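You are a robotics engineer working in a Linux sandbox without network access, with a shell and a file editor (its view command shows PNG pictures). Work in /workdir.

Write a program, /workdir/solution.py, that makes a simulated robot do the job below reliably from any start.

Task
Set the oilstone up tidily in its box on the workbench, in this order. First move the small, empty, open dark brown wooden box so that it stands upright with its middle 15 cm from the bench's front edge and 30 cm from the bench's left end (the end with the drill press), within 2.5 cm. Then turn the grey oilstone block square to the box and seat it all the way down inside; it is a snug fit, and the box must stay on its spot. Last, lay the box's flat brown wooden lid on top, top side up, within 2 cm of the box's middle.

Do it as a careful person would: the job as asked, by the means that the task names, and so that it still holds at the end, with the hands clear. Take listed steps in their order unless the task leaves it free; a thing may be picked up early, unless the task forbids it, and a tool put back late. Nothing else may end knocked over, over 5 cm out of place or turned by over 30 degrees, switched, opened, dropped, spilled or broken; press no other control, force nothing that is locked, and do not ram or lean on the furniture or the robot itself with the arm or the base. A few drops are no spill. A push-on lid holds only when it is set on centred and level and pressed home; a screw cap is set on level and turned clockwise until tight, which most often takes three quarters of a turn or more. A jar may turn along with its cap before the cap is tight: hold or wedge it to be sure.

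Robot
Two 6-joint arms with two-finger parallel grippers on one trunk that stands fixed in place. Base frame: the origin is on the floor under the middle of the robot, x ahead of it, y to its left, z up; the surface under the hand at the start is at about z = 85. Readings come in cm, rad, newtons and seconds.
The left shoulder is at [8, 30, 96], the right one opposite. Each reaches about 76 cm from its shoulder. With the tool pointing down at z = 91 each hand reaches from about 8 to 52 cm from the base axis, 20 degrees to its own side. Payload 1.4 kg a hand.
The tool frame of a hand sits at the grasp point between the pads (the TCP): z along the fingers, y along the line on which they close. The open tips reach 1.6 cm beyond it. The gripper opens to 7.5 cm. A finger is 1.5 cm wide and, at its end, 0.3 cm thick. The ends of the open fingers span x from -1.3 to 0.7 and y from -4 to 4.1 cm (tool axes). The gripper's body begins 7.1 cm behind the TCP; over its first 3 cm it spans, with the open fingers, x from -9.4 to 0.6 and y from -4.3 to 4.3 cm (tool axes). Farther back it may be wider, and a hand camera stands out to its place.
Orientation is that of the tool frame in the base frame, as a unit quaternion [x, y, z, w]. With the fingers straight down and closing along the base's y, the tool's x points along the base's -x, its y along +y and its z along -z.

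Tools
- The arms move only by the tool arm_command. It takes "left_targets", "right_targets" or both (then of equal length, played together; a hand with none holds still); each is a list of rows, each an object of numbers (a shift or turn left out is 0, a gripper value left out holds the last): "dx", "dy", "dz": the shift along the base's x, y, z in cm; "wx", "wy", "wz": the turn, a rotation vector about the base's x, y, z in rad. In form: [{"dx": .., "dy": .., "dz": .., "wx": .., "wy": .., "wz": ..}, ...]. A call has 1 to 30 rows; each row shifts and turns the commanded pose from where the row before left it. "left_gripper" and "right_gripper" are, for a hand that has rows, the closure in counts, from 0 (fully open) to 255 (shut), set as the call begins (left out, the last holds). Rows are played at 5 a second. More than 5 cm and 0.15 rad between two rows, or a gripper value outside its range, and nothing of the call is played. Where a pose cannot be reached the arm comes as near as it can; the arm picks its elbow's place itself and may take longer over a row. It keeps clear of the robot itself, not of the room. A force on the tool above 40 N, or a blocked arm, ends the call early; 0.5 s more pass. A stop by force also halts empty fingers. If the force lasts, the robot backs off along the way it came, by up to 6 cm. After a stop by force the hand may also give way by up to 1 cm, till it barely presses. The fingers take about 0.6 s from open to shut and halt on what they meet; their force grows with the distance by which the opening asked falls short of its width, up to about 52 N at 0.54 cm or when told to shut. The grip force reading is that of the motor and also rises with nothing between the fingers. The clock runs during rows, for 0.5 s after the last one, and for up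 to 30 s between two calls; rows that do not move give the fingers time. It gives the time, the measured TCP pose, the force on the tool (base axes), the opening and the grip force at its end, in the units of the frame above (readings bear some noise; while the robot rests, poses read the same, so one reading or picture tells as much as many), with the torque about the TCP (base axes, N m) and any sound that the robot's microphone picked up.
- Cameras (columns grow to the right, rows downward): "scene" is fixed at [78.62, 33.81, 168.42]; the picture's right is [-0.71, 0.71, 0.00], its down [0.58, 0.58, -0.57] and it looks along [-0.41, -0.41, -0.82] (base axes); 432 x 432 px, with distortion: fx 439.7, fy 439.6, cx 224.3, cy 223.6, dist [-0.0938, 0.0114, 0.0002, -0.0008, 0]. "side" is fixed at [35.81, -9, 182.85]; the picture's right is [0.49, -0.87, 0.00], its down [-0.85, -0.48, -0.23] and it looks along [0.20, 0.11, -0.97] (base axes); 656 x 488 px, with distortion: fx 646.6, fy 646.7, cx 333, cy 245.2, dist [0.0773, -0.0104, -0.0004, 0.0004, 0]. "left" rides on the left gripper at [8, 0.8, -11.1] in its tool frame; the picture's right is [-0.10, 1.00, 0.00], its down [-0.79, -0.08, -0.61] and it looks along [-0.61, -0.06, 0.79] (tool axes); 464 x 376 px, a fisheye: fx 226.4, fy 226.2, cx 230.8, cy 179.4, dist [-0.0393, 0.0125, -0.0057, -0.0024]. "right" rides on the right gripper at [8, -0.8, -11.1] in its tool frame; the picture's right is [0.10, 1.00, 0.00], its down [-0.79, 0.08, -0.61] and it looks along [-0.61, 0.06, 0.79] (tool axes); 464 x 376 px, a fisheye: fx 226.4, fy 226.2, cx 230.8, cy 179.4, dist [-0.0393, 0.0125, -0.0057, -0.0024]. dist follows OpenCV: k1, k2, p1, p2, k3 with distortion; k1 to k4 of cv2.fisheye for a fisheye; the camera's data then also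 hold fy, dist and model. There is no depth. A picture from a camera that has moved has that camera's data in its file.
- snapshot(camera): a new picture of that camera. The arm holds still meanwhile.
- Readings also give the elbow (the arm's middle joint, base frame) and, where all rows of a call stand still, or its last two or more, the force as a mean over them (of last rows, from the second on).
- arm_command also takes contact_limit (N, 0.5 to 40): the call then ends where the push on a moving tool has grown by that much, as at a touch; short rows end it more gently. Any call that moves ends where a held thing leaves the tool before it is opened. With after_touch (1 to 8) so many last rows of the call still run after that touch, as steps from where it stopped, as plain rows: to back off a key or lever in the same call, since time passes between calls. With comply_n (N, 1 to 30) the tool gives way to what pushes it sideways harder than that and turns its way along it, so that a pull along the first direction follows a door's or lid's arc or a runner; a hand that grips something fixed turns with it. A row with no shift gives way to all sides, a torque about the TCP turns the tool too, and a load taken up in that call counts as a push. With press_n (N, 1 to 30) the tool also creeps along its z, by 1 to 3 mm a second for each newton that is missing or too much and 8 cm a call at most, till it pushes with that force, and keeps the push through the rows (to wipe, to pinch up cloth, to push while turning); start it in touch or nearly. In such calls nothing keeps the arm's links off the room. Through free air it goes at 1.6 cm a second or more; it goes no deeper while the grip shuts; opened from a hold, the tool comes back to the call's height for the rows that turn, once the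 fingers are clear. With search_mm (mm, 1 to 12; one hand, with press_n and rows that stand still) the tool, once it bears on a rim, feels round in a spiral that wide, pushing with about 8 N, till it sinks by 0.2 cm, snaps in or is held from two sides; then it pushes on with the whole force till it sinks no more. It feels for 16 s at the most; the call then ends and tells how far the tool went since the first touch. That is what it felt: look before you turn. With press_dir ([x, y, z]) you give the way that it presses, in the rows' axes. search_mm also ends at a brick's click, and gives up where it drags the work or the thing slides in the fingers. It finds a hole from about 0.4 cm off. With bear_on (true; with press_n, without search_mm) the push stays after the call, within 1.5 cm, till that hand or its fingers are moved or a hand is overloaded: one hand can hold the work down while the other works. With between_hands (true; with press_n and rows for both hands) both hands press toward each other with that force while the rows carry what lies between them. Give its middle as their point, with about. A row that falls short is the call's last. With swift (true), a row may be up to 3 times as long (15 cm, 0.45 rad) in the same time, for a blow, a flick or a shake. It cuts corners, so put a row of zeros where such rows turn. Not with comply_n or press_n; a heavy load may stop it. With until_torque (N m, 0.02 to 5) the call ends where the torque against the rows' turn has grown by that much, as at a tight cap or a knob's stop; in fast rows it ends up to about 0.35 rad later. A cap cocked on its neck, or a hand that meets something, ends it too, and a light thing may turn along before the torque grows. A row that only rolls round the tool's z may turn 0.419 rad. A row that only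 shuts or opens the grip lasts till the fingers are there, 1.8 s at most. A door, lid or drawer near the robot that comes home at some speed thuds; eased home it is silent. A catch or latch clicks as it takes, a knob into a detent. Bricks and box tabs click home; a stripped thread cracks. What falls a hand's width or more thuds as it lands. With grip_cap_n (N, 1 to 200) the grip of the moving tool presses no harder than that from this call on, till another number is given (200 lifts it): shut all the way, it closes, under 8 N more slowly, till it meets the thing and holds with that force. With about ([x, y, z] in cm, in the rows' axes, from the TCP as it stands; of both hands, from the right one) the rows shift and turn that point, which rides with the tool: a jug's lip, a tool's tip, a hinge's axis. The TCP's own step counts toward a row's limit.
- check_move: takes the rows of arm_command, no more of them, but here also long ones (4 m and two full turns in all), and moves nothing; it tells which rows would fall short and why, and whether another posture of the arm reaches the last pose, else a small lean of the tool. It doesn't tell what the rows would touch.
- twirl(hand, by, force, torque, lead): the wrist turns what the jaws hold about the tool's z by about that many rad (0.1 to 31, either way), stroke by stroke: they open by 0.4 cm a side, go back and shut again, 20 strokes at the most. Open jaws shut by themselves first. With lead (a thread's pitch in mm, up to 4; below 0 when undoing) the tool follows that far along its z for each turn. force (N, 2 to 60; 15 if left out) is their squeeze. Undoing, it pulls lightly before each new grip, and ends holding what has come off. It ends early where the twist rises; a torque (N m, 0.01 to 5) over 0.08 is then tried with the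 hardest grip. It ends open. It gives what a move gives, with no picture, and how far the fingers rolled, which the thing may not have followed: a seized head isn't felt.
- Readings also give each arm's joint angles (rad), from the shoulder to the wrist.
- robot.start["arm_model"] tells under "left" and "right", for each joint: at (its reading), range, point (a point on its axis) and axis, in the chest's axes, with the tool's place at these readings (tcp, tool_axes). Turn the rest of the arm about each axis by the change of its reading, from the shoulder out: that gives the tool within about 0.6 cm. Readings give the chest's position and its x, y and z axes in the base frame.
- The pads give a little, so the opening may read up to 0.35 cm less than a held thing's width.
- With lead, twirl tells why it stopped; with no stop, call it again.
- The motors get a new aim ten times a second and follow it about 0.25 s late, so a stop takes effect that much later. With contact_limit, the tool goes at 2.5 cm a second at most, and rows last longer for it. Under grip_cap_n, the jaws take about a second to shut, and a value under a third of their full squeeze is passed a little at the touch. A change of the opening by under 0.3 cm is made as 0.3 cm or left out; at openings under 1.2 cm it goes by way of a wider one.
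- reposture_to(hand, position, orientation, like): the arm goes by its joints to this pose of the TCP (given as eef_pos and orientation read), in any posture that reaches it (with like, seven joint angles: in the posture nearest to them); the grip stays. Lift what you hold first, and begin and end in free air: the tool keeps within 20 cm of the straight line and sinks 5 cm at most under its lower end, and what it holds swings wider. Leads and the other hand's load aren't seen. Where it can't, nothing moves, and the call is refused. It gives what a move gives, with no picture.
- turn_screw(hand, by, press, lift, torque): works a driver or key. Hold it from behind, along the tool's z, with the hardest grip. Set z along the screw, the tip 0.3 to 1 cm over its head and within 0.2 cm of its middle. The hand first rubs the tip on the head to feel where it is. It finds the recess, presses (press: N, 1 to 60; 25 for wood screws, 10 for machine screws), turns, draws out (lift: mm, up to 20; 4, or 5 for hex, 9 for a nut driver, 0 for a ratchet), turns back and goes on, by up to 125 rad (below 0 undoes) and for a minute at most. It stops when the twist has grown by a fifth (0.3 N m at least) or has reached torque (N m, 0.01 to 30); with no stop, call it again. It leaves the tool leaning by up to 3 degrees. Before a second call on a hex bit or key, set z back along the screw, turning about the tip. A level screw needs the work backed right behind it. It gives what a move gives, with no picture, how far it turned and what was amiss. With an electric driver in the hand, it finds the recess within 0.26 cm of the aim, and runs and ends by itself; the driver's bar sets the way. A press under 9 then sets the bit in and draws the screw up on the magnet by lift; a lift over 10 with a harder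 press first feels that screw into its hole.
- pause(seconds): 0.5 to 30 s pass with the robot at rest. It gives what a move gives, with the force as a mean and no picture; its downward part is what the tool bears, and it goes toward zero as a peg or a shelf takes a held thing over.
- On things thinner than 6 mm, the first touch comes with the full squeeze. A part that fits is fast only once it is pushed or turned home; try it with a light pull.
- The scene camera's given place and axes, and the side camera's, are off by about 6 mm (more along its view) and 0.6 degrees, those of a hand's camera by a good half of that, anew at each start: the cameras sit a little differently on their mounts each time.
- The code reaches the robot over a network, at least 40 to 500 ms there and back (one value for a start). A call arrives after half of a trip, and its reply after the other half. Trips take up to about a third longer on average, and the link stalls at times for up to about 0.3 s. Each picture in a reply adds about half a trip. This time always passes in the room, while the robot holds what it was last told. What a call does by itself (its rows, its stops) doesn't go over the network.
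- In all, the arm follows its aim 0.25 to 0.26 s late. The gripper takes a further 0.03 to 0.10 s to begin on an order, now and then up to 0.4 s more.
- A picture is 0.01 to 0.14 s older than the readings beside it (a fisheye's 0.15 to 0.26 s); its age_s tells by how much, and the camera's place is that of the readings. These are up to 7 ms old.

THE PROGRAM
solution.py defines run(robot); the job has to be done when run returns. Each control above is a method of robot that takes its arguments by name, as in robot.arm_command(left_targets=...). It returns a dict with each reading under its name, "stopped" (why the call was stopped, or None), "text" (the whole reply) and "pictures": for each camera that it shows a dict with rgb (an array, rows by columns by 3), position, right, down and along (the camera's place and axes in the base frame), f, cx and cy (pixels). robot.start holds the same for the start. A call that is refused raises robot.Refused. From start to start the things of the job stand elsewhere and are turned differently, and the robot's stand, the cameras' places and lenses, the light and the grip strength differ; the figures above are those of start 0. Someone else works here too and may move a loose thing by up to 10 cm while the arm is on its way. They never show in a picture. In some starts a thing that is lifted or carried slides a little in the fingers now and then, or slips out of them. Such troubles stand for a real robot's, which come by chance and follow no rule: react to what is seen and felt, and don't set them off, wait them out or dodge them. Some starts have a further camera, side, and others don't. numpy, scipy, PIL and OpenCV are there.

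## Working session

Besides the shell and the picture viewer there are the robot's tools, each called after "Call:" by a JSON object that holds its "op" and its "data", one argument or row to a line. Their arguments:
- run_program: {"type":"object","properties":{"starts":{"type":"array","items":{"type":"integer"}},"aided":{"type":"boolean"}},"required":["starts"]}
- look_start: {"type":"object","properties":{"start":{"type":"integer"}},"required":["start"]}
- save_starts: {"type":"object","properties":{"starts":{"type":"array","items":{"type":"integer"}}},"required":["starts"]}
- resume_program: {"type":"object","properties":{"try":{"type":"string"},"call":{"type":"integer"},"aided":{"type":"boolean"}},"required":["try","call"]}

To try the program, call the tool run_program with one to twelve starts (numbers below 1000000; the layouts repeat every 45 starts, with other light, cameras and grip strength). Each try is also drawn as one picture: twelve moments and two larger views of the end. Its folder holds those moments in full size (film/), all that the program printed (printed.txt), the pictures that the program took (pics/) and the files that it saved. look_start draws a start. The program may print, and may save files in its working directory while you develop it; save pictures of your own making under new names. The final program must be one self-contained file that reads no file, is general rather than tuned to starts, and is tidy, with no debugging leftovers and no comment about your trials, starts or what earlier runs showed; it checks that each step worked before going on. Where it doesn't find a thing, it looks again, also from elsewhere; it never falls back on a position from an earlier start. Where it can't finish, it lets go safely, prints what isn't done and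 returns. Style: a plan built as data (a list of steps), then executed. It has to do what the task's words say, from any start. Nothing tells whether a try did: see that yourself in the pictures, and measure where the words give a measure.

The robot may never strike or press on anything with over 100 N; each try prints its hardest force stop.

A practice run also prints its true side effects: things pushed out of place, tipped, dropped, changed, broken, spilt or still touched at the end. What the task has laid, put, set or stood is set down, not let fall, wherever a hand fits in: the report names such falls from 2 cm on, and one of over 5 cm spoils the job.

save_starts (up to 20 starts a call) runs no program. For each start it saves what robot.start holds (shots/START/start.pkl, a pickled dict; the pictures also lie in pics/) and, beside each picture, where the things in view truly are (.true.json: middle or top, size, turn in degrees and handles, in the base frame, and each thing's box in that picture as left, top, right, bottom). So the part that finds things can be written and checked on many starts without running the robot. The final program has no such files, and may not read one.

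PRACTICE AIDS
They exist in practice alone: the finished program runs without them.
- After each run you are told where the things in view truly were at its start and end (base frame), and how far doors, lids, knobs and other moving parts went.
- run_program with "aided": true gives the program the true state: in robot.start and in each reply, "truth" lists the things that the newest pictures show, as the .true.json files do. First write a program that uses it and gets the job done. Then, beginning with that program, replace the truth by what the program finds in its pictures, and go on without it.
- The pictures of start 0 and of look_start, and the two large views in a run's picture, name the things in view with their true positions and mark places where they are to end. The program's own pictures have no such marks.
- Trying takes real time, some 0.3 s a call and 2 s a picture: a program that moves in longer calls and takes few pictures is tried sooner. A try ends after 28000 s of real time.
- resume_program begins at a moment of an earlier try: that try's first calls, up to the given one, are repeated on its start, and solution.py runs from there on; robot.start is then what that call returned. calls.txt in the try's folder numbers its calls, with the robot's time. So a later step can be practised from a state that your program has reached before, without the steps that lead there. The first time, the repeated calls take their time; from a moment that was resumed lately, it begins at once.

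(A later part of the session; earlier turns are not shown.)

```bash
cd /workdir && sed -n 1,120p solution.py && echo ...... && sed -n '1180,1430p' solution.py
```

```text
"""Set the oilstone up in its box: the box onto its spot, the stone into the box, the lid on top.

The fixed cameras give a rough map of the bench. Near a part, its wire model is fitted to the picture
of the hand's camera, which gives the part's place and also how far the hand truly leans and sags.
Lengths are in cm and angles in rad, in the robot's base frame.
"""
from collections import namedtuple
from contextlib import suppress
from copy import copy
from itertools import product

import cv2
import numpy as np
from scipy import ndimage
from scipy.spatial.transform import Rotation

DEG = np.pi / 180
BENCH_Z = 85.0
FROM_FRONT, FROM_LEFT = 15.0, 30.0
SIZE = {"box": (6.0, 6.4, 2.7), "stone": (4.8, 5.2, 2.6), "lid": (6.1, 6.5, 1.1),
        "filled": (6.0, 6.4, 3.1), "closed": (6.1, 6.5, 3.8)}
WALL = 0.5
OPENING = 7.5
FINGER_BACK = ((0.2, 1.21), (0.43, 0.11), (0.58, -0.99), (1.0, -2.19), (1.58, -3.49), (2.09, -4.79))
FINGER_FAR_EDGE = ((-1.39, 0.61), (-2.22, -0.59), (-3.01, -1.89), (-3.88, -3.19))
FINGERTIP = np.array([-0.6, 0.0, 1.6])
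HANDS = ("left", "right")
UP = np.array([0.0, 0.0, 1.0])


class Setback(Exception):
    """A step went wrong in a way that a fresh look and another attempt may put right."""


# ---------------------------------------------------------------- poses

def rotation(vector):
    return Rotation.from_rotvec(vector).as_matrix()


def rotvec(matrix):
    return Rotation.from_matrix(matrix).as_rotvec()


def wrap(angle, period=2 * np.pi):
    return (angle + period / 2) % period - period / 2


class Pose:
    """A rigid placement. A part's frame lies in the middle of its underside, x along its short side."""

    def __init__(self, p=(0, 0, 0), R=None):
        self.p = np.array(p, float)
        self.R = np.eye(3) if R is None else np.array(R, float)

    @staticmethod
    def flat(x, y, yaw, z=BENCH_Z):
        return Pose((x, y, z), rotation(yaw * UP))

    def __matmul__(self, other):
        return Pose(self.p + self.R @ other.p, self.R @ other.R)

    def inverse(self):
        return Pose(-self.R.T @ self.p, self.R.T)

    def apply(self, points):
        return np.asarray(points) @ self.R.T + self.p

    def moved(self, shift, turn=(0, 0, 0)):
        return Pose(self.p + shift, rotation(turn) @ self.R)

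    def raised(self, height):
        return self.moved(height * UP)

    def spun(self, angle):
        return Pose(self.p, self.R @ rotation(angle * UP))

    def way_to(self, other):
        """The motion that leads to another pose: a shift, then a turn."""
        return np.r_[other.p - self.p, rotvec(other.R @ self.R.T)]

    def toward(self, other, share):
        return self.moved(*np.split(share * self.way_to(other), 2))

    @property
    def xy(self):
        return self.p[:2]

    @property
    def yaw(self):
        return np.arctan2(self.R[1, 0] - self.R[0, 1], self.R[0, 0] + self.R[1, 1])

    @property
    def lean(self):
        return np.arccos(np.clip(self.R[2, 2], -1, 1))


def distance(a, b):
    return float(np.linalg.norm(np.asarray(a) - b))


# ---------------------------------------------------------------- pictures

class View:
    """A picture with its camera's lens and pose."""

    def __init__(self, picture):
        axes = np.column_stack([picture["right"], picture["down"], picture["along"]])
        self.pose = Pose(picture["position"], Rotation.from_matrix(axes).as_matrix())
        self.focal = np.array([picture["f"], picture.get("fy", picture["f"])])
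        self.centre = np.array([picture["cx"], picture["cy"]])
        self.dist = np.array(picture.get("dist", np.zeros(5)), float)
        self.fisheye = picture.get("model") == "fisheye"
        self.rgb = np.asarray(picture["rgb"], np.float32)
        self.covers = []
        self._gradients, self._edge_maps = {}, {}

    def covered(self, covers):
        """The same view with more things known to stand in the way."""
        view = copy(self)
......
        self.bench.becomes(WITH[kind])

    # handling

    def approach(self, arm, tool):
        for other in self.arms:
            if other is not arm:
                other.park()
        if distance(arm.pose.xy, tool.xy) > 4:
            arm.rise(10)
        arm.go(tool, stride=2.8, within=1.0)

    def pick(self, kind, move):
        arm, grip, parts = move.arm, move.grip, self.bench.parts
        self.approach(arm, short_of(parts[kind] @ grip, *HOVER))
        self.find(arm, kind)
        for back, up, within in ((2, 4, 0.6), (1, 2.2, 0.4)):
            arm.go(short_of(parts[kind] @ grip, back, up), within=within)
            self.find(arm, kind)
        askew = is_askew(parts[kind])
        if kind == "lid" and not askew and shows_recess(arm.look(), parts[kind]):
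            raise Setback("the lid lies upside down")
        arm.go(parts[kind] @ grip, stride=0.6, within=0.22)
        arm.shut()
        short, long, _ = SIZE[kind]
        if not short - 0.5 < arm.opening < long + 0.3:
            raise Setback(f"the fingers have missed the {kind}")
        if not askew and (arm.opening < short + 0.1) != (abs(grip.R[0, 1]) > 0.5):
            parts[kind] = parts[kind].spun(np.pi / 2)
            raise Setback(f"the {kind} lies the other way round")
        arm.hold(kind, parts[kind])
        self.refuge = move.target if askew else parts[kind]
        arm.go(short_of(arm.pose, 0.5, 3.2 if askew else 2.5), within=0.7)
        arm.look()

    def carry(self, arm, target):
        """Take the held part over to a pose, no higher than the parts on the way call for."""
        kind, start, grip = arm.held.kind, arm.load, arm.held.pose.inverse()
        others, legs = self.bench.others(kind), int(np.ceil(distance(start.p, target.p) / 8))
        line = [start.toward(target, share) for share in np.linspace(0, 1, 4 * legs + 1)]
        for height in np.arange(2.4, 4.9, 0.4):
            path = [at.raised(BENCH_Z + height - at.p[2]) for at in line]
            if all(min(room_for_part(kind, at, others), room_for_hand(at @ grip, others)) > 1.6 for at in path):
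                break
        if path[0].p[2] > start.p[2] + 0.5:
            arm.bring(path[0], within=0.5)
        for pose in (path[4::4] if path[-1].p[2] > target.p[2] + 1 else path[4:-1:4]) + [target]:
            arm.bring(pose, stride=1.6)

    def set_down(self, arm, place):
        kind = arm.held.kind
        self.carry(arm, short_of_by(arm, place, 1.0, 2.4))
        arm.look()
        arm.bring(short_of_by(arm, place, 0.3, 1.0), within=0.3)
        arm.lower_onto(place.p[2])
        self.bench.parts[kind] = Pose.flat(*arm.load.xy, arm.load.yaw)
        self.withdraw(arm)

    def withdraw(self, arm):
        arm.relax()
        arm.open()
        arm.go(short_of(arm.pose, 0.5, 3), within=1.0)
        arm.go(short_of(arm.pose, 2.5, 3.5), stride=2.0)

    def transfer(self, kind, move):
        if move.arm is None:
            raise Setback(f"the {kind} is out of reach")
        self.pick(kind, move)
        self.set_down(move.arm, move.target)

    def put_aside(self, kind, onward):
        """The best move of a part to a free place. The function onward tells how awkward it is to go on from there.

        A part that lies askew may need so flat a hand that it has to be set down on its far edge.
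        """
        bench, others = self.bench, self.bench.others(kind)
        keep_free = others + [("box", Pose.flat(*bench.spot, 0))] * (kind != bench.box_kind)
        places = [Pose.flat(*bench.point(depth, along), 0) for depth in (6.5, 13) for along in np.arange(12, 62, 6)]
        places = [place for place in places if room_for_part(kind, place, keep_free) > 3]
        places.sort(key=lambda place: distance(place.xy, bench.spot) + distance(place.xy, bench.parts[kind].xy)
                    + 1.5 * (place.xy @ bench.inward) + 0.5 * abs(place.p[1]))
        poses = [place.spun(yaw) for place in places[:5] for yaw in np.arange(0, 180, 22.5) * DEG]
        costs = [onward(pose) for pose in poses]
        targets = [(cost, way) for cost, pose in zip(costs, poses) for way in both_ways(pose)]
        if is_askew(bench.parts[kind]):
            targets += [(cost + 2, way.moved(1.1 * UP, (0, 20 * DEG, 0))) for cost, way in targets]
        return best_move(self.arms, kind, bench.parts[kind], others, targets, others)

    def fetch(self, kind):
        """Bring the stone or the lid next to the box, where it does not hide it, and find the box. Gives the arm.

        If one hand cannot both take the part and fit it, the part is only moved to a handier place.
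        """
        bench, others = self.bench, self.bench.others(kind, self.bench.box_kind)
        move = way_into(self.arms, kind, bench.parts[kind], bench.box, others)
        if move.cost > EASY:
            relay = self.put_aside(kind, lambda pose: way_into(self.arms, kind, pose, bench.box, others).cost)
            if relay.cost + 3 < move.cost or move.arm is None:
                return self.transfer(kind, relay)
        self.pick(kind, move)
        arm, grip = move.arm, move.arm.held.pose.inverse()
        box = min(both_ways(bench.box), key=lambda way: abs(wrap(way.yaw - move.target.yaw)))
        bench.parts[bench.box_kind] = box
        self.check, ahead = Check(kind, arm), forward_of(box @ grip)
        stops = [box.moved(3.9 * UP + side * np.cross(UP, ahead) - back * ahead)
                 for side, back in product((8, -8), (0, 1.5, 3))]
        self.carry(arm, min(stops, key=lambda stop: min(effort(arm, stop @ grip, others), 20)
                            + 0.5 * distance(stop.p, arm.load.p) + 2 * distance(stop.p, box.p)))
        self.find(arm, bench.box_kind)
        if arm.load.p[2] < BENCH_Z + 3.8:
            arm.go(arm.pose.raised(BENCH_Z + 4.1 - arm.load.p[2]), within=0.4)
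        return arm

    def put_back(self, arm):
        arm.relax()
        if arm.load.p[2] < BENCH_Z + 3.9 and distance(arm.load.xy, self.refuge.xy) > 2:
            arm.go(arm.pose.raised(BENCH_Z + 4.2 - arm.load.p[2]), within=0.5)
        self.set_down(arm, self.refuge)

    def let_go(self):
        """After a setback, put back what a hand still holds, or else set it down on the spot, and open the hand."""
        for arm in self.arms:
            for action in (self.put_back, Arm.lower_onto):
                with suppress(Setback):
                    if arm.held:
                        action(arm)
            if arm.opening < OPENING - 0.3:
                self.withdraw(arm)

    def give_up(self):
        for action in [self.let_go] + [arm.park for arm in self.arms]:
            with suppress(Setback, self.robot.Refused):
                action()

    # the steps

    def box_is_placed(self):
        tolerance = {"box": 1.0 + 0.2 * min(self.placings, 4), "filled": 1.6, "closed": 2.0}[self.bench.box_kind]
        return distance(self.bench.box.xy, self.bench.spot) < tolerance

    def place_box(self):
        """Put the box on its spot, turned so that the stone and the lid will be easy to fit."""
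        bench, kind = self.bench, self.bench.box_kind
        others, targets = bench.others(kind), []
        for yaw in np.arange(0, 180, 10) * DEG:
            box = Pose.flat(*bench.spot, yaw)
            if room_for_part(kind, box, others) > 1.0:
                later = [way_into(self.arms, part, pose, box, []).cost for part, pose in others]
                targets += [(np.minimum(later, EASY + 3).sum(), way) for way in both_ways(box)]
        if not targets:
            nearest = min(others, key=lambda other: distance(other[1].xy, bench.spot))[0]
            return self.transfer(nearest, self.put_aside(nearest, lambda pose: 0))
        least = min(cost for cost, _ in targets)
        targets = [(cost - least, way) for cost, way in targets]
        move = best_move(self.arms, kind, bench.box, others, targets, others)
        if move.cost > EASY:
            relay = self.put_aside(kind, lambda pose: best_move(self.arms, kind, pose, others, targets, others).cost)
            if relay.cost + 3 < move.cost:
                return self.transfer(kind, relay)
        self.transfer(kind, move)
        self.placings += 1

    def stone_is_seated(self):
        return self.bench.box_kind != "box"

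    def seat_stone(self):
        """Dip one corner of the stone into the box and push it into the box's corner, which squares the two."""
        arm, bench = self.fetch("stone"), self.bench
        if not arm:
            return
        corner = far_corner(arm.base, bench.box)
        for beyond, height, within in ((-1.5, 1.2, 0.5), (-0.7, 0.5, 0.25)):
            arm.bring(leaning("stone", bench.box, corner, beyond, height, ENTRY_LEAN), within=within)
            self.find(arm, "box")
        arm.bring(leaning("stone", bench.box, corner, -0.5, -0.4, ENTRY_LEAN), stride=0.4, within=0.2)
        for beyond, height, lean in ((0.4, -0.5, ENTRY_LEAN), (0.45, -1.2, 7 * DEG), (0.4, -1.1, 0)):
            arm.bring(leaning("stone", bench.box, corner, beyond, height, lean), stride=0.35)
        if arm.load.p[2] > BENCH_Z + RIM - 0.6:
            raise Setback("the stone has caught on the rim")
        arm.bring(short_of_by(arm, Pose.flat(*bench.spot, bench.box.yaw), 0.3, RIM - 1.1), stride=0.4)
        arm.lower_onto(BENCH_Z + RIM - TIP_HEIGHT["stone"])
        bench.parts["box"] = Pose.flat(*arm.load.xy, arm.load.yaw)
        self.withdraw(arm)

    def lid_is_on(self):
        return self.bench.box_kind == "closed"

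    def lay_lid(self):
        """Let the hollow lid down over the stone, near edge first and a little short of its seat, and ease it home."""
        arm, bench = self.fetch("lid"), self.bench
        if not arm:
            return
        near = np.round(-forward_of(bench.box @ arm.held.pose.inverse()) @ bench.box.R)
        arm.bring(short_of_by(arm, bench.box, 0.6, 4.2), within=0.4)
        for attempt in range(6):
            self.find(arm, "filled")
            hover = leaning("lid", bench.box, near, 0.45, 0.6, 3 * DEG)
            if size_of(arm.load.way_to(hover) * (1, 1, 0.4, 1, 1, 1), 4) < max(0.2, 0.06 * attempt):
                break
            arm.bring(hover, stride=0.4)
        arm.lower_onto(BENCH_Z + RIM + 0.2)
        arm.relax()
        arm.open()
        self.ease_lid_home(arm, np.abs(near) @ SIZE["lid"] / 2)

    def ease_lid_home(self, arm, half_length):
        """Square the lid with the box between the fingers, then slide it on with their tips until it drops in."""
        tips = Pose(self.bench.box.p + (RIM + 0.5) * UP, arm.pose.R) @ Pose(-FINGERTIP)
        arm.go(short_of(tips, -0.7, -0.8), stride=0.5, within=0.3)
        arm.shut()
        arm.open()
        arm.go(short_of(tips, half_length + 1.8, 0), within=0.3)
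        arm.shut(closure=110)
        arm.go(short_of(tips, half_length - 0.3, 0), stride=0.35)
        arm.go(short_of(tips, half_length + 3, 4))
        arm.open()


def short_of_by(arm, place, back, up):
    """A pose for the held part that is so far above a place and short of it, as the hand faces."""
    return place.moved(up * UP - back * forward_of(place @ arm.held.pose.inverse()))


Step = namedtuple("Step", "name is_done do")
PLAN = [
    Step("put the box on its spot", Job.box_is_placed, Job.place_box),
    Step("seat the stone in the box", Job.stone_is_seated, Job.seat_stone),
    Step("lay the lid on top", Job.lid_is_on, Job.lay_lid),
]
ROUNDS = 24


def run(robot):
    """Each round looks at the bench afresh and carries out the first step of the plan that is not seen to be done."""
    job, undone = Job(robot), PLAN
    for rounds_left in reversed(range(ROUNDS)):
        try:
            job.let_go()
            if job.check:
                job.check_box()
            job.survey()
            undone = [step for step in PLAN if not step.is_done(job)]
            if not undone:
                print("The oilstone is set up in its box.")
                return
            if rounds_left:
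                undone[0].do(job)
        except (Setback, robot.Refused) as trouble:
            print("Setback:", trouble)
    job.give_up()
    print("Not done:", "; ".join(step.name for step in undone))
```

```bash
cd /workdir && for d in runs/035_* runs/036_*; do echo "== $d: $(tr '\n' '|' < $d/printed.txt | cut -c1-300)"; done; ls runs/036_start43
```

```text
== runs/035_start30: The oilstone is set up in its box.|
== runs/035_start31: The oilstone is set up in its box.|
== runs/035_start32: The oilstone is set up in its box.|
== runs/035_start33: The oilstone is set up in its box.|
== runs/035_start34: The oilstone is set up in its box.|
== runs/035_start35: Setback: the box is not where it was|The oilstone is set up in its box.|
== runs/035_start36: The oilstone is set up in its box.|
== runs/035_start37: The oilstone is set up in its box.|
== runs/035_start38: The oilstone is set up in its box.|
== runs/035_start39: The oilstone is set up in its box.|
== runs/036_start40: Setback: the stone has left the fingers|The oilstone is set up in its box.|
== runs/036_start41: Setback: the box is not where it was|The oilstone is set up in its box.|
== runs/036_start42: The oilstone is set up in its box.|
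== runs/036_start43: The oilstone is set up in its box.|
== runs/036_start44: The oilstone is set up in its box.|
calls.txt
film
film.png
pics
printed.txt
solution.py
```

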